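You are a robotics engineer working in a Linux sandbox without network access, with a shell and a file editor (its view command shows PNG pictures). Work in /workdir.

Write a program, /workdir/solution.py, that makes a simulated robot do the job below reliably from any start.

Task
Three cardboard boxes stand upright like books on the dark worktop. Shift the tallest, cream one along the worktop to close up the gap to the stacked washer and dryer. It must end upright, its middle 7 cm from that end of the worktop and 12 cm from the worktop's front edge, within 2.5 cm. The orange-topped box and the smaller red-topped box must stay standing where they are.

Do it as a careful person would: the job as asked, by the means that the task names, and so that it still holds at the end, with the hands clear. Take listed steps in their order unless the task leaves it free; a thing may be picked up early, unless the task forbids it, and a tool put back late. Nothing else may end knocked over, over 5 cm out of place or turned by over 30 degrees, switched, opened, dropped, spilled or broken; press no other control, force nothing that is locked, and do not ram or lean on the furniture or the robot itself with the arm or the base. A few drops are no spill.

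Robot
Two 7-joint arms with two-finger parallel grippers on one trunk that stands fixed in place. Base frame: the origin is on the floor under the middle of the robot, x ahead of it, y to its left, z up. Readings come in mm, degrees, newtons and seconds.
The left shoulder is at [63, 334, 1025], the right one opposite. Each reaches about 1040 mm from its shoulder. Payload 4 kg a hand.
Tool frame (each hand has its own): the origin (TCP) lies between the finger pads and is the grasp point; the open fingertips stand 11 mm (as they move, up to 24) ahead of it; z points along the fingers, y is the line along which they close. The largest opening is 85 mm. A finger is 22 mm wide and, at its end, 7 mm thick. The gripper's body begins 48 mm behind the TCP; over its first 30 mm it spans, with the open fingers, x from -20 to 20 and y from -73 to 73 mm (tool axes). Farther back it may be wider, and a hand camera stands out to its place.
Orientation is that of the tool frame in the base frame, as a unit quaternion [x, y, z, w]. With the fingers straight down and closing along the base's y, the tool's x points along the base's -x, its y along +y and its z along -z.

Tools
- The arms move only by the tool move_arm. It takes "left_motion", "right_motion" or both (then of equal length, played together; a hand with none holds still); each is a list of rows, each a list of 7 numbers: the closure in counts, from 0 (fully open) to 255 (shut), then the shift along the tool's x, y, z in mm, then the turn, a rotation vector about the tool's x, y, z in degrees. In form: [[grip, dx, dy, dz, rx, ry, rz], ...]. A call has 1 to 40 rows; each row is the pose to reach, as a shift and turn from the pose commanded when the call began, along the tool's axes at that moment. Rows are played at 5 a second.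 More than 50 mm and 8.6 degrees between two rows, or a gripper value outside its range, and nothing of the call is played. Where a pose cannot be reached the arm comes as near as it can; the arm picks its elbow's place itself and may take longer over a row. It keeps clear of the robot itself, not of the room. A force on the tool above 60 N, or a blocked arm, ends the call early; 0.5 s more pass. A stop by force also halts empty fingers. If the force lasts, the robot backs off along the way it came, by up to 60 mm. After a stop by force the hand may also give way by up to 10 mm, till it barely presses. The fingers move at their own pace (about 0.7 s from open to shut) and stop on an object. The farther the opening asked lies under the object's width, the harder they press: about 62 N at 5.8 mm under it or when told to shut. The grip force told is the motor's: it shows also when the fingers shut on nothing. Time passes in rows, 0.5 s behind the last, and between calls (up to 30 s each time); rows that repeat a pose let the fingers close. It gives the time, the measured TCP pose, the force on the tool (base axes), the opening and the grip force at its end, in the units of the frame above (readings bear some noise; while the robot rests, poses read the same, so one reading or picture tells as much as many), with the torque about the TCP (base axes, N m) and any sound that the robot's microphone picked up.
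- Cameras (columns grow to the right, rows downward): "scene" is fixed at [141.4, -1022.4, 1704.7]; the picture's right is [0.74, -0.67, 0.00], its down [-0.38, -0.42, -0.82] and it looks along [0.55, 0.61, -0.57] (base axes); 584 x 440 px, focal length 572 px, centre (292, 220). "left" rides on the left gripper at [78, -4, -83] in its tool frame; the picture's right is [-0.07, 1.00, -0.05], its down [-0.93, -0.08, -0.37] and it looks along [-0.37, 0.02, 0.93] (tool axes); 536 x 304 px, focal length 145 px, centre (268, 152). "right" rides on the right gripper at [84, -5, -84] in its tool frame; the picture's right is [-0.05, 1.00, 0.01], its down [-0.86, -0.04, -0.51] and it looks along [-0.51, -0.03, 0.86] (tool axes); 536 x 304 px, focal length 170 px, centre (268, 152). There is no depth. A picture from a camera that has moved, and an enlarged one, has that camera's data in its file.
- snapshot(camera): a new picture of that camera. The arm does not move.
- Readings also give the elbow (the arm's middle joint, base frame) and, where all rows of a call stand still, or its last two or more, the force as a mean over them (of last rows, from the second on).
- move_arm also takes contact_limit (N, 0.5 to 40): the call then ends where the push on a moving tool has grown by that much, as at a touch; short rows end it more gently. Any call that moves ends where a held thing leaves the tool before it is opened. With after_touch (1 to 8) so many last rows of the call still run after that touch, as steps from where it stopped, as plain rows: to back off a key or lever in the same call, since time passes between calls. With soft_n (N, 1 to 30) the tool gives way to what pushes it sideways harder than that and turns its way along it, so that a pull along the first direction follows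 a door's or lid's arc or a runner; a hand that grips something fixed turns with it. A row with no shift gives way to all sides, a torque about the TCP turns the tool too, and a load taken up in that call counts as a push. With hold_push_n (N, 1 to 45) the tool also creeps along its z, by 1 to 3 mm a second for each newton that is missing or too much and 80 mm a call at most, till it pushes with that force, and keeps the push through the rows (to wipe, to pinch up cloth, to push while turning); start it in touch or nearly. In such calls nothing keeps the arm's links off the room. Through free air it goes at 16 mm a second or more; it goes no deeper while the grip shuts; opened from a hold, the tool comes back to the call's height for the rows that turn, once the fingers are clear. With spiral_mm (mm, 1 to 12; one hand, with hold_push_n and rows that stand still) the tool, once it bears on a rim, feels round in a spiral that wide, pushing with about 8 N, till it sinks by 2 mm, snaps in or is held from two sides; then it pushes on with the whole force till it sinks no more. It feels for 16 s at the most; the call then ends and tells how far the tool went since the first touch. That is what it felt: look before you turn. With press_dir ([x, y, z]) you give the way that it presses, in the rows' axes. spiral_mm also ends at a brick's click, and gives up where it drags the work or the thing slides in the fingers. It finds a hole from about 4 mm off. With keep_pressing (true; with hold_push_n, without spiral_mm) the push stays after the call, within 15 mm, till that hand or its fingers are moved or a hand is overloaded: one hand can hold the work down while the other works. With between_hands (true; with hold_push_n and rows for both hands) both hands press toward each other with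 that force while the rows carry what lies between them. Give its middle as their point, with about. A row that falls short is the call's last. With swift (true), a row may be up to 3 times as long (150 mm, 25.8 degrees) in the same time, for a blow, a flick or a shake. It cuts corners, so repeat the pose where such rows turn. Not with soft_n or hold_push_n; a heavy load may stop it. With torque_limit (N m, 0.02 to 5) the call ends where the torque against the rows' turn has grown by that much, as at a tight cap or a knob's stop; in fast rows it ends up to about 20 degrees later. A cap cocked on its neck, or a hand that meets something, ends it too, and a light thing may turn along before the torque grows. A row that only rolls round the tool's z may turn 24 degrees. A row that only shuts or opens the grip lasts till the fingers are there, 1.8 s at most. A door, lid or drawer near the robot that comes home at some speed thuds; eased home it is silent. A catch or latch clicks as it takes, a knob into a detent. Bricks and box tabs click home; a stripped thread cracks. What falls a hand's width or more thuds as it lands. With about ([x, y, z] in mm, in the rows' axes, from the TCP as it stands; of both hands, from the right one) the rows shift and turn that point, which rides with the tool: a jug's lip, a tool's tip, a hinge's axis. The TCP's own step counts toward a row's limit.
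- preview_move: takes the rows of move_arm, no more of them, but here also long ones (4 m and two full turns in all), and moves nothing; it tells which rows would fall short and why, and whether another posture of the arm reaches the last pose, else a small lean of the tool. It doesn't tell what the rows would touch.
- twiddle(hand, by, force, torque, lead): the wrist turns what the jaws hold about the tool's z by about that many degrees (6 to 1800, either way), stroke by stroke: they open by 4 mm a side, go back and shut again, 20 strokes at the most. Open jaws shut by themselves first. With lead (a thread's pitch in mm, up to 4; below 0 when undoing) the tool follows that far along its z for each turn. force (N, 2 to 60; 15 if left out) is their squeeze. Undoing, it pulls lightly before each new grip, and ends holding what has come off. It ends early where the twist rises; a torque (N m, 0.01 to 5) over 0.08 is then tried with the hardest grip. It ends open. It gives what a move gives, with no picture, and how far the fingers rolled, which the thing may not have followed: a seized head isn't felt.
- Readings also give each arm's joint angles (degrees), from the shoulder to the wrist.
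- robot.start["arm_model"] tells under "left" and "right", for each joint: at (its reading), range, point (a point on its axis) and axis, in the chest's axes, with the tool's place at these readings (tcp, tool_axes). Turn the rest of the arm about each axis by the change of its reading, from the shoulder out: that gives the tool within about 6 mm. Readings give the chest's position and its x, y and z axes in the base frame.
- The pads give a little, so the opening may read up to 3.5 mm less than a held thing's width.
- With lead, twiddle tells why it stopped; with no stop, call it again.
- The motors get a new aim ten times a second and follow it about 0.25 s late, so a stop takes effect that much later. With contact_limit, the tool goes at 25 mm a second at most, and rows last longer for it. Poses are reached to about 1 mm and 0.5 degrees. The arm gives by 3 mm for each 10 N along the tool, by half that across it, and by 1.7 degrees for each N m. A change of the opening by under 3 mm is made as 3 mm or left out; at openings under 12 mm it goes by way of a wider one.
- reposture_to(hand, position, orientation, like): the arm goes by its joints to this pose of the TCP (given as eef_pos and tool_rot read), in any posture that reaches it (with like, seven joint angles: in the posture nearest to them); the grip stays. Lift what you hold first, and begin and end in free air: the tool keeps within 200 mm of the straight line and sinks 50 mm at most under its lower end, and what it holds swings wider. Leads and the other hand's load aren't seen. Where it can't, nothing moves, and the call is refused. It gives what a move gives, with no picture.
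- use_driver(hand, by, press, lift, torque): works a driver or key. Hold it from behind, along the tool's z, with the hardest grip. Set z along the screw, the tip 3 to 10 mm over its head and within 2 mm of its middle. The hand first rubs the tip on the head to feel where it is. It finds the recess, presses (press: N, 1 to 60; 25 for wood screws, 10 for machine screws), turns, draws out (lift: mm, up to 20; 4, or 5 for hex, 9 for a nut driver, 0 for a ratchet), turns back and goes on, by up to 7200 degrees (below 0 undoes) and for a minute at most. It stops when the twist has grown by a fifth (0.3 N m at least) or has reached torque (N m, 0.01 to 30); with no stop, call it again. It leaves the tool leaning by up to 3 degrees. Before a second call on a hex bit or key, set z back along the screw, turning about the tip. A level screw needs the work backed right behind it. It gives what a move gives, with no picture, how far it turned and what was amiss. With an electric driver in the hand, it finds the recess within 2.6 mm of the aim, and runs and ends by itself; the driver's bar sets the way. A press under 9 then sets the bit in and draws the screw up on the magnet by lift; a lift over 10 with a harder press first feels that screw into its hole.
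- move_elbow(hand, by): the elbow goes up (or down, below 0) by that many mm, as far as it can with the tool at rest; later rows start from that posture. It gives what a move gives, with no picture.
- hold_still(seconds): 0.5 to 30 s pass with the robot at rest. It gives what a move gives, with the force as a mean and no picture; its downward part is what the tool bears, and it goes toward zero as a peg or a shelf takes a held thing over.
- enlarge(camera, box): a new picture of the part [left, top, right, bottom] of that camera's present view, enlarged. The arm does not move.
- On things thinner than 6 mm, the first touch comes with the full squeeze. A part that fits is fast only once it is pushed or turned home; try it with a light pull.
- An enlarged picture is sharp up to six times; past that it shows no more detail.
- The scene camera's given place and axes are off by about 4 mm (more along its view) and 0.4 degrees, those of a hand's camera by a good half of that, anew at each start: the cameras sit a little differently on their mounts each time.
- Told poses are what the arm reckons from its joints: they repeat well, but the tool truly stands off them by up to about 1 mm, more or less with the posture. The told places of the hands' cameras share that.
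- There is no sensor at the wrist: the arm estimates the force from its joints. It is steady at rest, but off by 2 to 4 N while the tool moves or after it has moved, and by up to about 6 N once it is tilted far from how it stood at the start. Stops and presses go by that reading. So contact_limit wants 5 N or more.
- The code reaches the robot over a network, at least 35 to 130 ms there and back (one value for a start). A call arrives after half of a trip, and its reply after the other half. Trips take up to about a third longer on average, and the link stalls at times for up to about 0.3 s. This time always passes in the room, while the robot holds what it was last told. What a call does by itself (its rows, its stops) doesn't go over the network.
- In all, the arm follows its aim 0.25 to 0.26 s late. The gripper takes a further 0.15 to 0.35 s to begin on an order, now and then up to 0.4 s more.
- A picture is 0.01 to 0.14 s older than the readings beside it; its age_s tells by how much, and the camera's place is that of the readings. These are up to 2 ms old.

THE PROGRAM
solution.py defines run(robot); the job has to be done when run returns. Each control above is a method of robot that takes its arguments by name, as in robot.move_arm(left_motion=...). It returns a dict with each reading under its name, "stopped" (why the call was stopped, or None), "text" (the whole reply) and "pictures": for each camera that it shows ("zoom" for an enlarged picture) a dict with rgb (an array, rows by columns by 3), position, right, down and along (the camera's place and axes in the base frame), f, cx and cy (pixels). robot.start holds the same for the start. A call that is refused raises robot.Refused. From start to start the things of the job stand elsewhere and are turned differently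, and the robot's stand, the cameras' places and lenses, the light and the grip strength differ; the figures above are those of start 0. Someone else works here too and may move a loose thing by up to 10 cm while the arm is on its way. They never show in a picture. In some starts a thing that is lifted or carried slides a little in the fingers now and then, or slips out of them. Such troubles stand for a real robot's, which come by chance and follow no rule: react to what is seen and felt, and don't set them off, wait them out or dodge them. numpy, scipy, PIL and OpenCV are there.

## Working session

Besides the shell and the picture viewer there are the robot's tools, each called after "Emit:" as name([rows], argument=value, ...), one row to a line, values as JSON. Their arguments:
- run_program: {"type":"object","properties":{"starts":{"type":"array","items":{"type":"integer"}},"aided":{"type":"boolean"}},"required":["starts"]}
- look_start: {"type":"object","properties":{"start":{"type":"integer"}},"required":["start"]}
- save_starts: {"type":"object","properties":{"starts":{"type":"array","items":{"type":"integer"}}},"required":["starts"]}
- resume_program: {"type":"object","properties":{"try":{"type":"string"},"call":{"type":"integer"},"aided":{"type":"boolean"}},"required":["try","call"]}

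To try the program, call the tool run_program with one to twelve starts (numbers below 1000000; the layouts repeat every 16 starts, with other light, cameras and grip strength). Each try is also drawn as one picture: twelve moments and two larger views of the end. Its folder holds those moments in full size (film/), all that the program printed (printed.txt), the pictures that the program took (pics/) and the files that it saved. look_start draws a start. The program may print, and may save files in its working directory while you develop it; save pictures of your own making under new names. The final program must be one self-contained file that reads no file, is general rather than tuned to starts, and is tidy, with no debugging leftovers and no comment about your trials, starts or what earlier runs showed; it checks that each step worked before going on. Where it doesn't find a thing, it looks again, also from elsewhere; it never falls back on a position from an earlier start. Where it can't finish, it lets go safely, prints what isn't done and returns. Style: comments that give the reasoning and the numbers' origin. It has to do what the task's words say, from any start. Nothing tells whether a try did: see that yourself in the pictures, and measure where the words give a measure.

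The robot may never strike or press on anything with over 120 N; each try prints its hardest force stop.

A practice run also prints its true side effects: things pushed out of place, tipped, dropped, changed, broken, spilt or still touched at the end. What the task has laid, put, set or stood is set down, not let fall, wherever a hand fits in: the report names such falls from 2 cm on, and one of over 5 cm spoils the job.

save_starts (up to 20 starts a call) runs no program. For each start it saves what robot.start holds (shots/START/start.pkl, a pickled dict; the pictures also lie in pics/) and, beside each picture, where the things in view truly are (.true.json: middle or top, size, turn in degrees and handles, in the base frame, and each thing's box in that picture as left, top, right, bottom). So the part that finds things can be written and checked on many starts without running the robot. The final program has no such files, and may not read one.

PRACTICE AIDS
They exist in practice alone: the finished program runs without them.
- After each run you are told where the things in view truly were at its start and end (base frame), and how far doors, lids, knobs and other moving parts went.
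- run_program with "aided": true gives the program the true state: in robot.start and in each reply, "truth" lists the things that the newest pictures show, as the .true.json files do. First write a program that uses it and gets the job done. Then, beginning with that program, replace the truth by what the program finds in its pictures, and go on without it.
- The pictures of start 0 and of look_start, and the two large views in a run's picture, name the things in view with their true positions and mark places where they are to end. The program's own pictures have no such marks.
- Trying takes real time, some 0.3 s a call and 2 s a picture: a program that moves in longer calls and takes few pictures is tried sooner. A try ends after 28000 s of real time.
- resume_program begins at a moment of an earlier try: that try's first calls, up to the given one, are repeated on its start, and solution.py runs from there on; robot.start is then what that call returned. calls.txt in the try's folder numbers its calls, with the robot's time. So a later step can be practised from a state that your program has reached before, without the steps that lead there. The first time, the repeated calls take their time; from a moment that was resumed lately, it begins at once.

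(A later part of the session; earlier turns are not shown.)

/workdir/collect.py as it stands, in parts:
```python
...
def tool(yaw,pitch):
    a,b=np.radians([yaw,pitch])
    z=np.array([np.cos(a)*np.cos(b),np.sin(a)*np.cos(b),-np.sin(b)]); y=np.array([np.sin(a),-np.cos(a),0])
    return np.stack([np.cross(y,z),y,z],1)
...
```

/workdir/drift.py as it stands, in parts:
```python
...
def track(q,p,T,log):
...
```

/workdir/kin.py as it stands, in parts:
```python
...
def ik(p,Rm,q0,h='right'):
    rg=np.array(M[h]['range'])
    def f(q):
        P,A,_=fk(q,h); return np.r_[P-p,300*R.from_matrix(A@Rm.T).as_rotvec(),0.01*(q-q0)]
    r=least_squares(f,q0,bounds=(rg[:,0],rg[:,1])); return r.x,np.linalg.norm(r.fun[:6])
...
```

```bash
cd /workdir; cat > drift2.py <<'E'
from drift import *
np.set_printoptions(precision=0,suppress=True,linewidth=200)
def hd(a): return np.array([np.cos(np.radians(a)),np.sin(np.radians(a)),0])
def seq(rng):
    pi=rng.uniform(30,42); sx=rng.uniform(452,475)
    C=np.array([rng.uniform(615,735),rng.uniform(115,255),905]); Y=rng.uniform(-6,6); pt=lambda n,u,h:C+n*hd(Y)+u*hd(Y+90)+[0,0,h]
    n,u,psi=rng.uniform(10,220),rng.uniform(-720,-150),rng.uniform(-32,10)
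    def g(n,u,psi,back=0):
        T=tool(Y+psi,30); return pt(n,u,178)-32*hd(Y+psi)-back*T[:,2],T
    S=[(np.array([sx-50,-330,1215]),tool(0,pi))]+[(np.array([sx,y,1215]),tool(0,pi)) for y in (-600,-330,-60)]
    S+=[(pt(-25,-205,300),tool(Y+10,pi+20)),g(n,u,psi,190),g(n,u,psi)]
    m=rng.choice([15,200]); S+=[g(m,u*.6,0),g(m,min(-140,u*.3),0),g(120,-70,0),g(120,-70,0,190)]
    return S
if __name__=='__main__':
  for like in ([0,-30,0,120,0,35,0],[-100,35,-70,115,30,50,-60],[-85,50,-65,115,30,50,-60],[100,35,70,115,-30,50,60],[85,50,65,115,-30,50,60]):
    rng=np.random.default_rng(0); A=[]
    for t in range(40):
        S=seq(rng); q,e=ik(*S[0],np.array(like,float)); q0=q; L=[]
        for p,T in S[1:]: q=track(q,p,T,L)
        L=np.array(L); A.append([L.min(0),L.max(0)])
    A=np.array(A); bad=((A[:,0,:7]<RG[:,0]+3)|(A[:,1,:7]>RG[:,1]-3))
    print(q0,'bad',bad.sum(0),'\n  min',A[:,0].min(0),'\n  max',A[:,1].max(0))
E
python3 drift2.py
```

```text
[  0. -32.   0. 119.  -0.  39.   0.] bad [3 1 2 1 1 1 1] 
  min [-321. -132. -362. -318. -185. -134. -201. -337. -667.  905.] 
  max [ 101.  102.  106.  124.  113.  256.  146.  445.   72. 1446.]
[ -7. -32.  -2. 119.  -8.  39.   8.] bad [6 1 3 1 2 1 1] 
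  min [-307. -635. -370.  -36. -257. -852. -199. -172. -564.  834.] 
  max [1202.   81.  696. 1025.  914.  109.  329.  460.   55. 1446.]
[ -2. -32.  -0. 119.  -2.  39.   3.] bad [7 1 3 1 1 1 1] 
  min [-2229.  -712. -3981.  -205.  -199.  -238.  -305.  -295.  -695.   606.] 
  max [ 101.   68.  105.  207. 1701.  462.  227.  398.   65. 1446.]
[  7. -32.   3. 119.   7.  39.  -7.] bad [3 1 3 1 3 1 1] 
  min [ -474. -1401.  -175. -1945.  -206.  -714.  -113.  -172.  -715.   604.] 
  max [ 641.   90. 1072.  124.  372.  960.  632.  422.   85. 1446.]
[  2. -32.   1. 119.   2.  39.  -2.] bad [3 0 1 1 2 0 0] 
  min [-179.  -69. -175.  -58. -188.  -86. -111. -172. -589.  952.] 
  max [ 230.   86.  149.  124.  113.   96.  150.  398.   55. 1446.]
```

```bash
cd /workdir; cat > drift3.py <<'E'
from drift2 import *
def swivel(q,p,T,dy):
    for it in range(400):
        a,A,J,P=fkj(q); e=np.r_[(p-a)/1000,R.from_matrix(T@A.T).as_rotvec()]
        N=np.linalg.svd(J)[2][-1]; d=fkj(q+N)[3][3,1]-P[3,1]; want=-333+dy-P[3,1]
        q=q+np.degrees(np.linalg.pinv(J)@e)+N*np.clip(want/d,-2,2)
        if abs(want)<0.5 and it>3: break
    return q
for dy in (-220,-150,-80,80,150,220):
    rng=np.random.default_rng(0); A=[]
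    while len(A)<40:
        S=seq(rng)
        if max(np.linalg.norm(p-310*T[:,2]-[58,-332,1025]) for p,T in S)>722: continue
        q,e=ik(*S[0],np.array([0,-30,0,120,0,35,0.])); q0=q=swivel(q,*S[0],dy); L=[]
        for p,T in S[1:]: q=track(q,p,T,L)
        L=np.array(L); A.append([L.min(0),L.max(0)])
    A=np.array(A); bad=((A[:,0,:7]<RG[:,0]+3)|(A[:,1,:7]>RG[:,1]-3))
    print(dy,q0,'bad',bad.sum(0),'\n  min',A[:,0].min(0),'\n  max',A[:,1].max(0))
E
python3 drift3.py
```

```text
-220 [ 64. -36.  21. 117.  52.  61. -53.] bad [5 0 4 0 1 0 1] 
  min [ -18.  -72.   -6.   24. -176.  -72. -207.  -89. -683. 1150.] 
  max [ 276.   68.  282.  126.  141.   87.  138.  359.   55. 1446.]
-150 [ 42. -32.  16. 117.  38.  49. -38.] bad [5 0 3 0 3 0 0] 
  min [ -38.  -68.  -40.   24. -187.  -84. -134. -137. -634. 1178.] 
  max [ 277.   62.  284.  126.  128.   87.  151.  372.   51. 1446.]
-80 [ 22. -30.   9. 117.  21.  42. -21.] bad [3 0 3 0 1 0 0] 
  min [-183.  -60. -177.   23. -207.  -73. -125. -163. -578. 1207.] 
  max [ 248.   65.  209.  125.  120.   93.  169.  397.   29. 1446.]
80 [-24. -29.  -9. 116. -22.  43.  23.] bad [8 0 2 0 2 0 1] 
  min [-192.  -69. -188.   23. -212.  -83.  -50. -162. -492. 1171.] 
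  max [ 210.   62.  131.  125.    8.   91.  174.  348.   56. 1446.]
150 [-43. -31. -16. 116. -39.  50.  40.] bad [4 0 4 0 3 0 1] 
  min [-203.  -71. -203.   22. -224.  -91.  -44. -134. -520. 1154.] 
  max [ 102.   63.   96.  125.  -27.   93.  191.  366.   58. 1446.]
220 [-64. -35. -21. 116. -52.  61.  53.] bad [1 0 0 0 2 0 1] 
  min [-179.  -75. -169.   22. -239.  -88.  -41.  -96. -488. 1126.] 
  max [ 101.   66.  103.  124.  -43.   97.  208.  383.   74. 1446.]
```

```bash
cd /workdir && wc -l dev.py && cat dev.py
```

```text
742 dev.py
from dataclasses import dataclass, replace

import cv2
import numpy as np
from scipy.ndimage import gaussian_filter1d
from scipy.optimize import least_squares
from scipy.sparse import csr_matrix
from scipy.sparse.csgraph import dijkstra
from scipy.spatial.transform import Rotation

UP = np.array([0.0, 0.0, 1.0])

# Width, thickness and height of the boxes; each box's own scale is measured.
NOMINAL_SIZE = {
    "cream": np.array([100.0, 45.0, 200.0]),
    "orange": np.array([100.0, 50.0, 150.0]),
    "red": np.array([80.0, 40.0, 130.0]),
}
GOAL = np.array([120.0, -70.0, 0.0])
TOLERANCE = 25.0
NEAR_ENOUGH = 9.0
OVEN_DEPTH = 272.0
KNOB_DEPTH, KNOB_ALONG = 245.0, -540.0
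DRYER_GAP = 25.0
LEAST_GAP = 8.0
FULL_OPENING = 85.0
GRIP_PITCH = 30.0
GRIP_INSET, GRIP_DROP = 28.0, 22.0
HAND_OUTLINE = np.array([-30 + 70j, -80 + 70j])
STAND_OFF, LAST_LOOK = 190.0, 75.0
SKIM = 2.0
LEG = 20
TOUCH = 14.0
LEFT_PARK = np.array([330.0, 480.0, 1180.0])
WORKING_POSTURE = [0, 0, 0, 90, 0, 45, 0]
SURVEYS = [(450, 1330, 62, (-600, -330, -60)), (480, 1360, 66, (-700, -450, -200, 0)), (420, 1300, 58, (-520, -270, -20))]
GOOD_FIT = 0.65


class Trouble(Exception):
    """The job can't go on; the message says why."""


def heading(yaw):
    """Level unit vector(s) at yaw degrees from the x axis."""
    a = np.radians(yaw)
    return np.stack([np.cos(a), np.sin(a), np.zeros_like(a)], -1)


def half_turn(angle):
    """The angle within +-90 degrees: a box is the same after half a turn."""
    return (angle + 90.0) % 180.0 - 90.0


# ---------------------------------------------------------------- the things

@dataclass(frozen=True)
class Worktop:
    """The worktop's frame: origin at its front corner next to the washer.

    'depth' runs in from the front edge, 'along' runs toward the washer, so it
    is negative all over the worktop.
    """
    corner: np.ndarray
    yaw: float

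    def point(self, depth, along, height=0.0):
        depth, along, height = (np.asarray(v, float)[..., None] for v in (depth, along, height))
        return self.corner + depth * heading(self.yaw) + along * heading(self.yaw + 90) + height * UP

    def place(self, point):
        offset = point - self.corner
        return offset @ heading(self.yaw), offset @ heading(self.yaw + 90)

    def pose(self, box):
        """A box as (depth, along, turn)."""
        return np.array([*self.place(box.foot), half_turn(box.yaw - self.yaw)])


FIRST_GUESS = Worktop(np.array([680.0, 190.0, 905.0]), 0.0)


@dataclass(frozen=True)
class Box:
    """An upright box: the middle of its foot, the heading of its width, its scale."""
    kind: str
    foot: np.ndarray
    yaw: float
    scale: float

    @property
    def size(self):
        return NOMINAL_SIZE[self.kind] * self.scale

    def hides(self, eye, points):
        """Which points lie behind this box (grown by 3 mm), as seen from eye."""
        axes = np.stack([heading(self.yaw), heading(self.yaw + 90), UP], 1)
        start = (eye - self.foot - UP * self.size[2] / 2) @ axes
        ray = (points - eye) @ axes + 1e-9
        half = self.size / 2 + 3.0
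        a, b = (-half - start) / ray, (half - start) / ray
        enter, leave = np.minimum(a, b).max(-1), np.maximum(a, b).min(-1)
        return (enter < leave) & (enter < 1) & (leave > 0)


# A unit box: corners 0-3 at the foot and 4-7 at the top; faces 0-3 are the
# sides, 4 the top and 5 the foot. Each edge is listed with the faces it parts.
CORNERS = np.array([[x, y, z] for z in (0, 1) for x, y in ((-.5, -.5), (.5, -.5), (.5, .5), (-.5, .5))])
FACE_NORMALS = np.array([[0, -1, 0], [1, 0, 0], [0, 1, 0], [-1, 0, 0], [0, 0, 1], [0, 0, -1]], float)
FACE_CORNER = [0, 1, 2, 3, 4, 0]
EDGES = np.array([[i + 4, (i + 1) % 4 + 4, i, 4] for i in range(4)]
                 + [[i, i + 4, i, (i - 1) % 4] for i in range(4)]
                 + [[i, (i + 1) % 4, i, 5] for i in range(4)])


# ------------------------------------------------------------------ pictures

class View:
    """One picture with its camera; gripper is (TCP, tool axes, opening) if that shows in it."""

    def __init__(self, picture, gripper=None):
        self.rgb = cv2.GaussianBlur(np.asarray(picture["rgb"], np.float32), (0, 0), 0.6)
        # Steps in the logarithm are alike in light and shade; the offset tames the grain.
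        self.log = np.log(self.rgb + 20.0)
        self.eye = np.asarray(picture["position"], float)
        self.axes = np.stack([picture["right"], picture["down"], picture["along"]], 1)
        self.f = picture["f"]
        self.centre = np.array([picture["cx"], picture["cy"]]) - 0.5
        self.clear = np.zeros(self.rgb.shape[:2], np.float32)
        self.clear[2:-2, 2:-2] = 1
        if gripper is not None:
            self._mask_gripper(*gripper)

    def _mask_gripper(self, tcp, axes, opening):
        """Blank the fingers, their linkages and the body, each the hull of (+-x, y, z) points."""
        inner = opening / 2
        tip = 13 + 13 * np.sqrt(max(0.0, 1 - opening / 85))  # fingertips advance as they shut
        finger = [(13, y, z) for y in (inner - 1, inner + 11) for z in (tip, tip - 42)]
        linkage = [(21, inner - 4, tip - 42), (16, inner + 28, tip - 42), (21, 77, -62), (21, 0, -70)]
        body = [(25, 0, -46), (25, 45, -46), (39, 0, -66), (39, 45, -66)]
        for part in (finger, linkage, body):
            for side in (-1, 1):
                points = np.array([(s * x, side * y, z) for x, y, z in part for s in (-1, 1)])
                hull = cv2.convexHull(self.project(tcp + points @ axes.T).round().astype(np.int32))
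                cv2.fillConvexPoly(self.clear, hull, 0)

    def depth(self, points):
        return np.maximum((points - self.eye) @ self.axes[:, 2], 1.0)

    def project(self, points):
        return self.centre + self.f * ((points - self.eye) @ self.axes[:, :2]) / self.depth(points)[..., None]

    @staticmethod
    def sample(image, pixels):
        """Bilinear samples at any array of pixels (folded, as remap takes only 32767 rows)."""
        flat = pixels.reshape(-1, 2).astype(np.float32)
        folded = np.pad(flat, ((0, 1024 - len(flat) % 1024), (0, 0))).reshape(-1, 1024, 2)
        values = cv2.remap(image, folded, None, cv2.INTER_LINEAR, borderMode=cv2.BORDER_REPLICATE)
        return values.reshape((-1,) + image.shape[2:])[:len(flat)].reshape(pixels.shape[:-1] + image.shape[2:])

    def shows(self, points, boxes=()):
        """Which points are in the picture and behind neither the gripper nor one of the boxes."""
        seen = self.sample(self.clear, self.project(points)) > 0.99
        for box in boxes:
            seen &= ~box.hides(self.eye, points)
        return seen

    def grey(self, points):
        return self.sample(self.rgb, self.project(points)).mean(-1)


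# ------------------------------------------------------- finding the worktop

def find_rim(views, grid, boxes):
    """Where the dark top ends in a grid of points whose rows step outward by 1 mm.

    Gives the row and the sharpness of the step there, which is 0 if there is no rim.
    """
    grey = np.concatenate([np.where(v.shows(grid, boxes), v.grey(grid), np.nan) for v in views], 1)
    rows = np.flatnonzero(np.isfinite(grey).sum(1) >= 0.3 * grid.shape[1])
    if len(rows) < 0.7 * len(grid):
        return 0, 0.0
    # A low percentile of each row overlooks the light things that stand on the top.
    profile = np.interp(np.arange(len(grid)), rows, np.nanpercentile(grey[rows], 35, axis=1))
    # The top's shading stays within a third; what lies beyond it is about twice as light.
    light = profile > 1.5 * np.percentile(profile, 10)
    parting = int(np.argmax(np.cumsum(np.where(light, -1, 1))))
    if not 30 < parting < len(grid) - 15 or light[parting:parting + 40].mean() < 0.6:
        return 0, 0.0
    # The dryer's side is shaded over its first 4 cm, so the rim itself may come that much sooner.
    rise = np.gradient(grey, axis=0)
    slope = gaussian_filter1d(np.nansum(rise, 1) / np.maximum(np.isfinite(rise).sum(1), 0.3 * grid.shape[1]), 1.5)
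    first = max(parting - 45, 0)
    rim = first + int(np.argmax(slope[first:parting + 10]))
    return rim, slope[rim]


def measure_worktop(views, guess, span, yaw_span, boxes=()):
    """Correct a guess of the worktop's frame, by up to the spans; None if a rim isn't seen.

    The front edge is the line with the sharpest step. The end is square to it
    and is taken from the last view, the nearest to it.
    """
    outward = np.arange(-span - 60, span + 60, 1.0)
    stretch = np.arange(-span - 20, -span - 720, -8.0)
    trials = [Worktop(guess.corner, guess.yaw + turn) for turn in np.linspace(-yaw_span, yaw_span, 25)]
    rims = [find_rim(views, trial.point(-outward[:, None], stretch), boxes) for trial in trials]
    best = np.argmax([sharpness for _, sharpness in rims])
    edge, edge_sharpness = rims[best]
    front = Worktop(trials[best].point(-outward[edge], 0), trials[best].yaw)
    end, end_sharpness = find_rim(views[-1:], front.point(np.arange(30, 230, 4.0), outward[:, None]), boxes)
    if min(edge_sharpness, end_sharpness) <= 0:
        return None
    return Worktop(front.point(0, outward[end]), front.yaw)


# --------------------------------------------------------- finding the boxes

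def top_colour_mask(view, kind, worktop):
    """Pixels that may belong to that box's top: its hue, and much lighter than the worktop."""
    strip = worktop.point(np.arange(10, 250, 10.0)[:, None], np.arange(-10, -950, -10.0))
    greys = view.grey(strip)[view.shows(strip)]
    dark = np.percentile(greys if greys.size > 50 else view.rgb, 35)
    r, g, b = np.moveaxis(view.rgb, -1, 0)
    value = view.rgb.max(-1) + 1
    saturation = 1 - view.rgb.min(-1) / value
    if kind == "cream":
        return ((saturation < 0.45) & (value > 1.9 * dark)).astype(np.float32)
    hue = (g - b) / np.maximum(r - b, 1)  # 0 is red, 1 yellow; the tops lie near 0.1 and 0.5
    low, high = (0.3, 0.8) if kind == "orange" else (-0.3, 0.3)
    return ((saturation > 0.4) & (value > 1.3 * dark) & (r > b) & (hue > low) & (hue < high)).astype(np.float32)


def outline(view, feet, yaws, sizes, count):
    """Points on the 12 edges of many boxes, their normals in the picture and the edges' weights.

    An edge of the silhouette weighs 1, a hidden one 0, and one between two
    seen faces little, as those may be of one shade.
    """
    axes = np.stack([heading(yaws), heading(yaws + 90), np.broadcast_to(UP, feet.shape)], 1)
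    corners = feet[:, None] + (CORNERS * sizes[:, None]) @ axes
    facing = ((FACE_NORMALS @ axes) * (view.eye - corners[:, FACE_CORNER])).sum(-1) > 0
    weight = np.array([0, 1, 0.3])[facing[:, EDGES[:, 2]].astype(int) + facing[:, EDGES[:, 3]]]
    start, end = corners[:, EDGES[:, 0]], corners[:, EDGES[:, 1]]
    run = view.project(end) - view.project(start)
    normal = run[..., ::-1] * [1, -1] / (np.linalg.norm(run, axis=-1, keepdims=True) + 1e-6)
    share = np.linspace(0.12, 0.88, count)[:, None]
    points = start[:, :, None] + share * (end - start)[:, :, None]
    return points, np.broadcast_to(normal[:, :, None], points.shape[:-1] + (2,)), weight[..., None]


def edge_support(views, feet, yaws, sizes, slack, others=()):
    """For many boxes: the share of their outline that has a colour step within slack mm of it,
    and how many edges' worth of outline is in sight."""
    found, sought = np.zeros(len(feet)), np.zeros(len(feet))
    for view in views:
        points, normal, weight = outline(view, feet, yaws, sizes, 5)
        pixels = view.project(points)
        reach = normal * np.clip(slack * view.f / view.depth(points), 1.5, 12)[..., None]
        step = np.abs(view.sample(view.log, pixels + reach) - view.sample(view.log, pixels - reach)).max(-1)
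        weight = weight * view.shows(points, others) / 5
        # The worktop's mottling gives steps under 0.1, a box against it well over 0.4.
        found += (weight * np.clip((step - 0.07) / 0.3, 0, 1)).sum((1, 2))
        sought += weight.sum((1, 2))
    return found / np.maximum(sought, 1e-6), sought


def box_support(views, box, others=()):
    share, edges = edge_support(views, box.foot[None], np.array([box.yaw]), box.size[None], 2.0, others)
    return share[0], edges[0]


def match_edges(view, box, reach, others):
    """Pair points of the box's outline with the nearest strong colour step within reach mm.

    Gives the points in the unit box, their normals, the matched pixels and weights.
    """
    points, normal, weight = outline(view, box.foot[None], np.array([box.yaw]), box.size[None], 8)
    weight = weight * view.shows(points, others)
    points, normal, weight = points[weight > 0], normal[weight > 0], weight[weight > 0]
    span = np.linspace(-1, 1, 41)
    offsets = np.clip(reach * view.f / view.depth(points), 1.5, 20)[:, None] * span
    pixels = view.project(points)[:, None] + offsets[..., None] * normal[:, None]
    across = normal[:, None] * 0.8
    step = np.linalg.norm(view.sample(view.rgb, pixels + across) - view.sample(view.rgb, pixels - across), axis=-1)
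    step *= view.sample(view.clear, pixels) > 0.99
    best = np.argmax(step * (1 - 0.4 * span ** 2), 1)
    each = np.arange(len(points))
    weight = weight * np.clip((step[each, best] - 10) / 40, 0, 1) * (np.abs(span[best]) < 1)
    axes = np.stack([heading(box.yaw), heading(box.yaw + 90), UP], 1)
    return (points - box.foot) @ axes / box.size, normal, pixels[each, best], np.sqrt(weight)


def fit_box(views, box, others=(), free_height=False):
    """Pull a box onto the edges in the pictures. Its foot's height and its scale need several views."""
    def changed(p):
        lift, growth = p[3:] if free_height else (0, 0)
        return Box(box.kind, box.foot + [p[0], p[1], lift], box.yaw + p[2], box.scale + growth / 100)
< truncated lines 309-443 >
... cream, others, worktop)

    def unease(room):
        return 40 * np.clip(1 - room / 45, 0, 1.2) ** 3

    cost = (1 + unease(gap) + unease(poses[..., 0] + 5) + 1000 * (gap < LEAST_GAP)).ravel()
    node = np.arange(gap.size).reshape(gap.shape)
    rows, columns, weights = [], [], []
    for move in ((1, 0, 0), (0, 1, 0), (1, 1, 0), (1, -1, 0), (0, 0, 1)):
        a, b = (node[tuple(slice(max(0, s * m), n + min(0, s * m)) for m, n in zip(move, node.shape))].ravel()
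                for s in (-1, 1))
        rows.append(a)
        columns.append(b)
        weights.append((cost[a] + cost[b]) / 2 * np.linalg.norm(move * steps))
    graph = csr_matrix((np.concatenate(weights), (np.concatenate(rows), np.concatenate(columns))),
                       shape=(gap.size, gap.size))
    poses, gap = poses.reshape(-1, 3), gap.ravel()
    first = np.argmin(np.linalg.norm((poses - start) / steps, axis=1))
    total, previous = dijkstra(graph, directed=False, indices=first, return_predecessors=True)

    # It ends right on the goal and square to the dryer, unless a box crowds that place.
    miss = np.linalg.norm((poses - GOAL)[:, :2], axis=1)
    chain = [np.argmin(np.where(miss < 16, total + 30 * miss + 15 * np.abs(poses[:, 2]), np.inf))]
    while chain[-1] != first:
        chain.append(previous[chain[-1]])
    if gap[chain].min() < min(LEAST_GAP, gap[first]) - 2:
        raise Trouble("there is no clear way along the worktop")
    route = np.vstack([start] * 4 + [poses[chain[::-1]]] + [poses[chain[0]]] * 4)
    return gaussian_filter1d(route, 1.5, axis=0, mode="nearest")


# -------------------------------------------------------------------- the arm

def tool_axes(yaw, pitch):
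    """Fingers pointing along yaw and pitch degrees down, closing level, the camera on top."""
    z = heading(yaw) * np.cos(np.radians(pitch)) - UP * np.sin(np.radians(pitch))
    y = heading(yaw - 90.0)
    return np.stack([np.cross(y, z), y, z], 1)


class Arm:
    """One arm, moved to poses (TCP, tool axes) in the base frame."""

    def __init__(self, robot, side):
        self.robot, self.side = robot, side
        self.reading = robot.start
        self.aim = self.pose  # rows count from the commanded pose, not from the measured one
        self.asked_opening = FULL_OPENING

    @property
    def pose(self):
        return (np.array(self.reading[f"{self.side}_eef_pos"], float),
                Rotation.from_quat(self.reading[f"{self.side}_tool_rot"]).as_matrix())

    @property
    def opening(self):
        return self.reading[f"{self.side}_gripper_width"]

    @property
    def squeeze(self):
        return self.reading[f"{self.side}_gripper_force"]

    def _arrive(self, reading, aim):
        """Take in a move's readings and tell whether it got there."""
        self.reading = reading
        position, axes = self.pose
        turn = np.degrees(Rotation.from_matrix(axes.T @ aim[1]).magnitude())
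        arrived = not reading["stopped"] and np.linalg.norm(position - aim[0]) < 5 and turn < 2.5
        self.aim = aim if arrived else self.pose
        print('   mv',self.side[0],reading['clock'],position,(position-aim[0]).round(1),round(turn,2),'F',reading[self.side+'_force'],'w',self.opening,self.squeeze,np.round(reading[self.side+'_joint angles']),reading['stopped'] or '',[l for l in reading['text'].split('\n') if not l.startswith(('left','right','chest','clock'))] or '') #DBG
        return arrived

    def move(self, poses, **limits):
        """Go through the poses in straight lines; tells whether the last was reached."""
        course = [self.aim]
        for position, axes in poses:
            origin, origin_axes = course[-1]
            turn = Rotation.from_matrix(origin_axes.T @ axes).as_rotvec(degrees=True)
            count = 1 + int(max(np.linalg.norm(position - origin) / 35, np.linalg.norm(turn) / 7))
            course += [(origin + t * (position - origin),
                        origin_axes @ Rotation.from_rotvec(t * turn, degrees=True).as_matrix())
                       for t in np.arange(1, count + 1) / count]
        counts = float(np.clip(255 * (1 - self.asked_opening / FULL_OPENING), 0, 255))
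        for first in range(1, len(course), 40):
            part, (origin, origin_axes) = course[first:first + 40], self.aim
            rows = [[counts, *((position - origin) @ origin_axes).tolist(),
                     *Rotation.from_matrix(origin_axes.T @ axes).as_rotvec(degrees=True).tolist()]
                    for position, axes in part]
            if not self._arrive(self.robot.move_arm(**{f"{self.side}_motion": rows}, **limits), part[-1]):
                return False
        return True

    def go(self, *poses):
        """A move through free air, which has to succeed."""
        if not self.move(poses):
            raise Trouble(f"the {self.side} arm did not get where it was sent ({self.reading['stopped']})")

    def repose(self, pose, like):
        reading = self.robot.reposture_to(hand=self.side, position=pose[0].tolist(), like=like,
                                          orientation=Rotation.from_matrix(pose[1]).as_quat().tolist())
        if not self._arrive(reading, pose):
            raise Trouble(f"the {self.side} arm did not reach its working posture")

    def set_opening(self, opening):
        self.asked_opening = opening
        self.move([self.aim] * 3)

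    def view(self):
        picture = self.robot.snapshot(camera=self.side)["pictures"][self.side]
        return View(picture, (*self.pose, self.opening))

    def looking(self, eye, yaw, pitch):
        """The pose that puts the hand's camera at eye, looking along yaw and pitch degrees down."""
        camera = self.robot.start["pictures"][self.side]
        start_axes = Rotation.from_quat(self.robot.start[f"{self.side}_tool_rot"]).as_matrix()
        mount = (np.asarray(camera["position"]) - self.robot.start[f"{self.side}_eef_pos"]) @ start_axes
        along = np.asarray(camera["along"]) @ start_axes
        axes = tool_axes(yaw, pitch - np.degrees(np.arctan2(-along[0], along[2])))
        return np.asarray(eye, float) - axes @ mount, axes


# -------------------------------------------------------------------- the job

class Job:
    def __init__(self, robot):
        self.robot = robot
        self.arm = Arm(robot, "right")  # the left one would have to reach round the dryer
        self.worktop = None
        self.boxes = {}
        self.trail = []  # while the fingers are about the box: the hand's poses since they came there

    @property
    def cream(self):
        return self.boxes["cream"]

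    def others(self, kind="cream"):
        return [box for box in self.boxes.values() if box.kind != kind]

    def do(self):
        left = Arm(self.robot, "left")
        left.go((LEFT_PARK, left.aim[1]))
        self.arm.repose(self.arm.looking([400, -330, 1330], 0.0, 62), WORKING_POSTURE)
        self.survey()
        for _ in range(8):
            if not self.face_box():
                self.survey()
            elif self.miss() < NEAR_ENOUGH:
                break
            else:
                if self.take_hold():
                    self.slide()
                self.let_go()
        else:
            if not self.face_box() or self.miss() > TOLERANCE - 5:
                raise Trouble("it is not at its place after eight goes")
        depth, along, _ = self.worktop.pose(self.cream)
        print(f"Done: the cream box stands {-along:.0f} mm from the worktop's end "
              f"and {depth:.0f} mm from its front edge.")

    def miss(self):
        return np.linalg.norm((self.worktop.pose(self.cream) - GOAL)[:2])

    def survey(self):
        """Find the three boxes and the worktop's corner, from other places if need be."""
        for x, z, pitch, stations in SURVEYS:
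            views = []
            for y in stations:
                self.arm.go(self.arm.looking([x, y, z], 0.0, pitch))
                views.append(self.arm.view())
            rough = self.worktop or measure_worktop(views, FIRST_GUESS, 140, 12)
            if rough is None:
                continue
            self.boxes = {}
            for kind in NOMINAL_SIZE:  # the tallest first, as it may hide parts of the others
                box = find_box(views, kind, rough, self.others(kind))
                print('find',box,LAST) #DBG
                if box is not None:
                    self.boxes[kind] = box
            if len(self.boxes) == len(NOMINAL_SIZE):
                self.worktop = self.worktop or self.measure_corner(rough)
                print('rough',rough,'fine',self.worktop) #DBG
                if self.worktop is not None:
                    return
        raise Trouble("the worktop's corner and the three boxes were not all found")

    def measure_corner(self, rough):
        """Look straight down on the corner; the boxes' feet tell the worktop's height."""
        # From the front the slab's lower edge was seen, which seems 2 cm nearer than the upper.
        corner = rough.point(20, 0)
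        corner[2] = np.median([box.foot[2] for box in self.boxes.values()])
        guess = Worktop(corner, rough.yaw)
        self.arm.go(self.arm.looking(guess.point(0, -200, 415), guess.yaw + 10, 82))
        return measure_worktop([self.arm.view()], guess, 30, 3, self.boxes.values())

    def look(self, kinds=tuple(NOMINAL_SIZE)):
        """Bring these boxes up to date from a new picture; gives that, or None if one is lost."""
        view = self.arm.view()
        for kind in kinds:
            box = follow_box(view, self.boxes[kind], self.worktop, self.others(kind))
            print('   look',kind,box and (box.foot.round(1),round(float(box.yaw),1)),LASTF) #DBG
            if box is None:
                return None
            self.boxes[kind] = box
        return view

    def grip_yaw(self):
        """The hand comes from the front, or from the right if the box stands side on."""
        return half_turn(self.cream.yaw - 30) + 30

    def grip_pose(self, back=0.0):
        """The hand on the cream box's upper front corner, or that far short of it."""
        width, _, height = self.cream.size
        axes = tool_axes(self.grip_yaw(), GRIP_PITCH)
        point = self.cream.foot + heading(self.grip_yaw()) * (GRIP_INSET - width / 2) + UP * (height - GRIP_DROP)
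        return point - back * axes[:, 2], axes

    def face_box(self, back=STAND_OFF):
        """Stand before the cream box, following it if it is moved; False if a box is lost."""
        for _ in range(4):
            self.arm.go(self.grip_pose(back))
            if self.look() is None:
                return False
            if np.linalg.norm(self.grip_pose(back)[0] - self.arm.aim[0]) < 25:
                return True
        return False

    def take_hold(self):
        """Grip the box, with a look just short of it and one more before the fingers shut."""
        for back, leeway in ((LAST_LOOK, 15), (0, 8)):
            if back == 0:
                self.trail = [self.grip_pose()]
            self.arm.go(self.grip_pose(LAST_LOOK), self.grip_pose(back))
            if self.look() is None or np.linalg.norm(self.grip_pose(back)[0] - self.arm.aim[0]) > leeway:
                return False
        # 2 mm under its thickness give some 30 N: firm, yet well short of what the jaws can do to a carton.
        self.arm.set_opening(self.cream.size[1] + 7)
        for under in (2, 5):
            self.arm.set_opening(self.cream.size[1] - under)
            if self.holding():
                return True
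        return False

    def holding(self):
        return self.arm.squeeze > 15 and abs(self.arm.opening - self.cream.size[1]) < 7

    def slide(self):
        """Slide the held box toward the goal in short legs, looking after each.

        It ends early at a touch, at a slip or when a box is lost from sight.
        """
        position, axes = self.arm.aim
        yaw = np.degrees(np.arctan2(axes[1, 2], axes[0, 2]))
        in_hand = (self.cream.foot - position) @ axes
        height = self.cream.foot[2] - self.worktop.corner[2] + SKIM

        def hand_pose(depth, along, turn):
            turned = tool_axes(self.worktop.yaw + turn, GRIP_PITCH)
            return self.worktop.point(depth, along, height) - turned @ in_hand, turned

        here = np.array([*self.worktop.place(self.cream.foot), yaw - self.worktop.yaw])
        for _ in range(30):
            route = plan_route(here, self.cream, self.others(), self.worktop)
            last = len(route) <= LEG + 6
            leg = route if last else route[:LEG]
            print('leg',leg[0].round(1),leg[-1].round(1),'gap',clearance(route,self.cream,self.others(),self.worktop).min().round(1),'depth',route[:,0].min().round(),route[:,0].max().round()) #DBG
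            poses = [hand_pose(*pose) for pose in leg[::-2][::-1]]
            arrived = self.arm.move(poses, contact_limit=TOUCH)
            position, axes = self.arm.aim
            passed = np.argmin([np.linalg.norm(position - pose[0]) for pose in poses])
            self.trail += poses[:passed] + [self.arm.aim]
            foot = position + axes @ in_hand
            foot[2] = self.cream.foot[2]
            self.boxes["cream"] = replace(self.cream, foot=foot, yaw=np.degrees(np.arctan2(axes[1, 2], axes[0, 2])))
            if last or not arrived or not self.holding():
                return
            view = self.look(("orange", "red"))
            if view is None:
                return
            seen = fit_box([view], replace(self.cream, foot=foot + UP * SKIM))
            print('   inhand',((seen.foot-foot)@np.stack([heading(seen.yaw),heading(seen.yaw+90)],1)).round(1),box_support([view],seen)) #DBG
            if np.linalg.norm((seen.foot - foot)[:2]) > 6 or box_support([view], seen)[0] < 0.7:
                return
            here = leg[-1]

    def let_go(self):
        """Stand the box on the worktop, open the fingers and draw them out along their own line."""
        if not self.trail:
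            return
        trail, self.trail = self.trail, []
        if len(trail) > 1 and self.holding():
            position, axes = self.arm.aim
            self.arm.move([(np.array([*position[:2], trail[0][0][2]]), axes)], contact_limit=6)
        if self.arm.asked_opening < FULL_OPENING:
            self.arm.set_opening(self.cream.size[1] + 26)
        position, axes = self.arm.aim
        self.arm.go((position - LAST_LOOK * axes[:, 2], axes))
        self.arm.asked_opening = FULL_OPENING
        self.arm.go((position - STAND_OFF * axes[:, 2], axes))


def run(robot):
    job = Job(robot)
    try:
        job.do()
    except (Trouble, robot.Refused) as trouble:
        print(f"Not done: the cream box has not been shifted to the washer, because {trouble}.")
        try:
            job.let_go()
        except (Trouble, robot.Refused) as further:
            print(f"The hand could not be drawn clear either: {further}.")
```

```bash
cd /workdir && cat dbg.py kin.py drift.py drift3.py data.py; ls runs
```

```text
_run = run
def run(robot):
    import pickle
    np.set_printoptions(precision=1, suppress=True, linewidth=200)
    log = []
    def view(self):
        z = self.robot.snapshot(camera=self.side)
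        log.append(dict(pic=z['pictures'][self.side], truth=z.get('truth'), r={k: v for k, v in self.reading.items() if k not in ('pictures', 'truth')}))
        print(' VIEW', len(log) - 1, [(t['centre'], t['yaw'], t['tilt']) for t in z.get('truth', []) if t['name'] == 'household box'])
        return View(z['pictures'][self.side], (*self.pose, self.opening))
    Arm.view = view
    try: _run(robot)
    finally:
        pickle.dump(log, open('log.pkl', 'wb'))
import numpy as np,pickle
from scipy.spatial.transform import Rotation as R
from scipy.optimize import least_squares
M=pickle.load(open('shots/0/start.pkl','rb'))['arm_model']
CH=np.array([0,0,1024.8])
def fk(q,h='right'):
    m=M[h]; A=np.eye(3); t=np.zeros(3); pts=[]
    for i in range(7):
        p=np.array(m['point'][i]); pts.append(A@p+t+CH)
        r=R.from_rotvec(np.array(m['axis'][i])*np.radians(q[i]-m['at'][i])).as_matrix()
        t=t+A@(p-r@p); A=A@r
    return A@np.array(m['tcp'])+t+CH, A@np.array(m['tool_axes']).T, np.array(pts)
def tool(yaw,pitch):
    a,b=np.radians([yaw,pitch])
    z=np.array([np.cos(a)*np.cos(b),np.sin(a)*np.cos(b),-np.sin(b)]); y=np.array([np.sin(a),-np.cos(a),0])
    return np.stack([np.cross(y,z),y,z],1)
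def ik(p,Rm,q0,h='right'):
    rg=np.array(M[h]['range'])
    def f(q):
        P,A,_=fk(q,h); return np.r_[P-p,300*R.from_matrix(A@Rm.T).as_rotvec(),0.01*(q-q0)]
    r=least_squares(f,q0,bounds=(rg[:,0],rg[:,1])); return r.x,np.linalg.norm(r.fun[:6])
if __name__=='__main__':
    q0=np.array([0,30,0,80,0,20,0.])
    for p,yaw,pi in [((480,-300,1230),0,40),((480,-600,1230),0,40),((480,0,1230),0,40),((650,0,1200),15,60),((700,0,1200),15,60),((800,130,1070),20,30),((800,130,1070),0,30),((800,130,1070),20,45),((830,180,1070),20,40),((960,0,1070),0,30),((960,0,1070),20,30),((960,0,1070),20,20),((830,-200,1070),-34,30),((670,-50,1070),-25,30),((780,-30,1070),-25,30),((780,-30,1070),-25,15),((680,-340,1070),0,30),((760,-600,1070),-22,30),((600,-340,1070),0,30)]:
        q,e=ik(np.array(p),tool(yaw,pi),q0); P=fk(q)[2]
        print(p,yaw,pi,q.round(),round(e,1),'elbow',P[3].round(),'wrist',P[5].round())
from kin import *
import sys
m=M['right']; AX=np.array(m['axis']); PT=np.array(m['point']); AT=np.array(m['at']); RG=np.array(m['range'])
def fkj(q):
    A=np.eye(3); t=np.zeros(3); P=[];Z=[]
    Rs=R.from_rotvec(AX*np.radians(q-AT)[:,None]).as_matrix()
    for i in range(7):
        P.append(A@PT[i]+t); Z.append(A@AX[i]); t=t+A@(PT[i]-Rs[i]@PT[i]); A=A@Rs[i]
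    p=A@m['tcp']+t; P=np.array(P);Z=np.array(Z)
    return p+CH,A@np.array(m['tool_axes']).T,np.vstack([np.cross(Z,p-P).T/1000,Z.T]),P+CH
def track(q,p,T,log):
    p0,T0,_,_=fkj(q); w=R.from_matrix(T0.T@T).as_rotvec(); n=int(np.linalg.norm(p-p0)/12)+2
    for k in range(1,n+1):
        pk=p0+(p-p0)*k/n; Tk=T0@R.from_rotvec(w*k/n).as_matrix()
        for it in range(3):
            a,A,J,P=fkj(q); e=np.r_[(pk-a)/1000,R.from_matrix(Tk@A.T).as_rotvec()]
            q=q+np.degrees(J.T@np.linalg.solve(J@J.T+1e-5*np.eye(6),e))
        log.append(np.r_[q,P[3]])
    return q
if __name__=='__main__':
    q=np.array([0,-30,0,120,0,35,-1.]); L=[]
    for p,y,pi in [((470.7,-596.8,1214.8),0,36),((471,-327,1214),0,36),((471,-57,1215),0,36),((618.5,68,1199),11,56),((555.7,-343.5,1161),-8,30),((652.8,-359,1103),-8,30)]:
        q=track(q,np.array(p),tool(y,pi),L); print(q.round())
from drift2 import *
def swivel(q,p,T,dy):
    for it in range(400):
        a,A,J,P=fkj(q); e=np.r_[(p-a)/1000,R.from_matrix(T@A.T).as_rotvec()]
        N=np.linalg.svd(J)[2][-1]; d=fkj(q+N)[3][3,1]-P[3,1]; want=-333+dy-P[3,1]
        q=q+np.degrees(np.linalg.pinv(J)@e)+N*np.clip(want/d,-2,2)
        if abs(want)<0.5 and it>3: break
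    return q
for dy in (-220,-150,-80,80,150,220):
    rng=np.random.default_rng(0); A=[]
    while len(A)<40:
        S=seq(rng)
        if max(np.linalg.norm(p-310*T[:,2]-[58,-332,1025]) for p,T in S)>722: continue
        q,e=ik(*S[0],np.array([0,-30,0,120,0,35,0.])); q0=q=swivel(q,*S[0],dy); L=[]
        for p,T in S[1:]: q=track(q,p,T,L)
        L=np.array(L); A.append([L.min(0),L.max(0)])
    A=np.array(A); bad=((A[:,0,:7]<RG[:,0]+3)|(A[:,1,:7]>RG[:,1]-3))
    print(dy,q0,'bad',bad.sum(0),'\n  min',A[:,0].min(0),'\n  max',A[:,1].max(0))
import pickle,glob,numpy as np,cv2
def proj(p,P):
    d=P-p['position']; z=d@p['along']
    return np.stack([p['cx']+p['f']*(d@p['right'])/z,p['cy']+p['f']*(d@p['down'])/z],-1)
# fixed landmarks as at layout 4
REF={'dark worktop':(847,-346),'washing machine power button':(705,243),'mini oven door':(992,-109),'mini oven function dial':(977,-388),'mini oven timer dial':(977,-388),'mini oven temperature dial':(977,-388),'worktop drawer':(938,-236),'mini oven rack':(1152,-106),'tumble dryer door':(715,511),'tumble dryer condenser door':(713,623)}
YAW4=0.38
def truth_frame(T):
    L={t['name']:t.get('centre',t.get('top')) for t in T if t['name'] in REF}
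    a=np.array([complex(*REF[k]) for k in L]); b=np.array([complex(*L[k][:2]) for k in L])
    r=np.sum((b-b.mean())*np.conj(a-a.mean())); r/=abs(r)
    top=b.mean()+r*(complex(*REF['dark worktop'])-a.mean()); yaw=np.degrees(np.angle(r))+YAW4
    c=top+np.exp(1j*np.radians(yaw))*complex(-130,530)
    return np.array([c.real,c.imag,L['dark worktop'][2]]),yaw
def load():
    out=[]
    for f in sorted(glob.glob('runs/00[5-6]_*/out.pkl')):
        d=pickle.load(open(f,'rb')); s=int(f.split('start')[1].split('/')[0])
        T=[t for k,v in d.items() for t in v.get('truth',[])]
        c,a=truth_frame(T)
        w=[t for t in T if t['name']=='dark worktop'][0]; n=np.array([np.cos(np.radians(a)),np.sin(np.radians(a)),0]); u=np.array([-n[1],n[0],0])
        B=[t for t in T if t['name']=='household box']
        boxes={'cream':[b for b in B if b['size'][2]>170][0],'orange':[b for b in B if 135<b['size'][2]<170][0],'red':[b for b in B if b['size'][2]<135][0]}
        out.append(dict(s=s,d=d,yaw=a,ryaw=w['yaw']+90,n=n,u=u,corner=c,boxes=boxes,T=T))
    return sorted(out,key=lambda o:o['s'])
002_start11
003_start29
004_start0
005_start0
005_start1
005_start13
005_start2
005_start3
005_start4
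005_start5
005_start6
006_start0
006_start1
006_start10
006_start11
006_start13
006_start2
006_start3
006_start4
006_start5
006_start7
006_start8
006_start9
007_start12
007_start14
```

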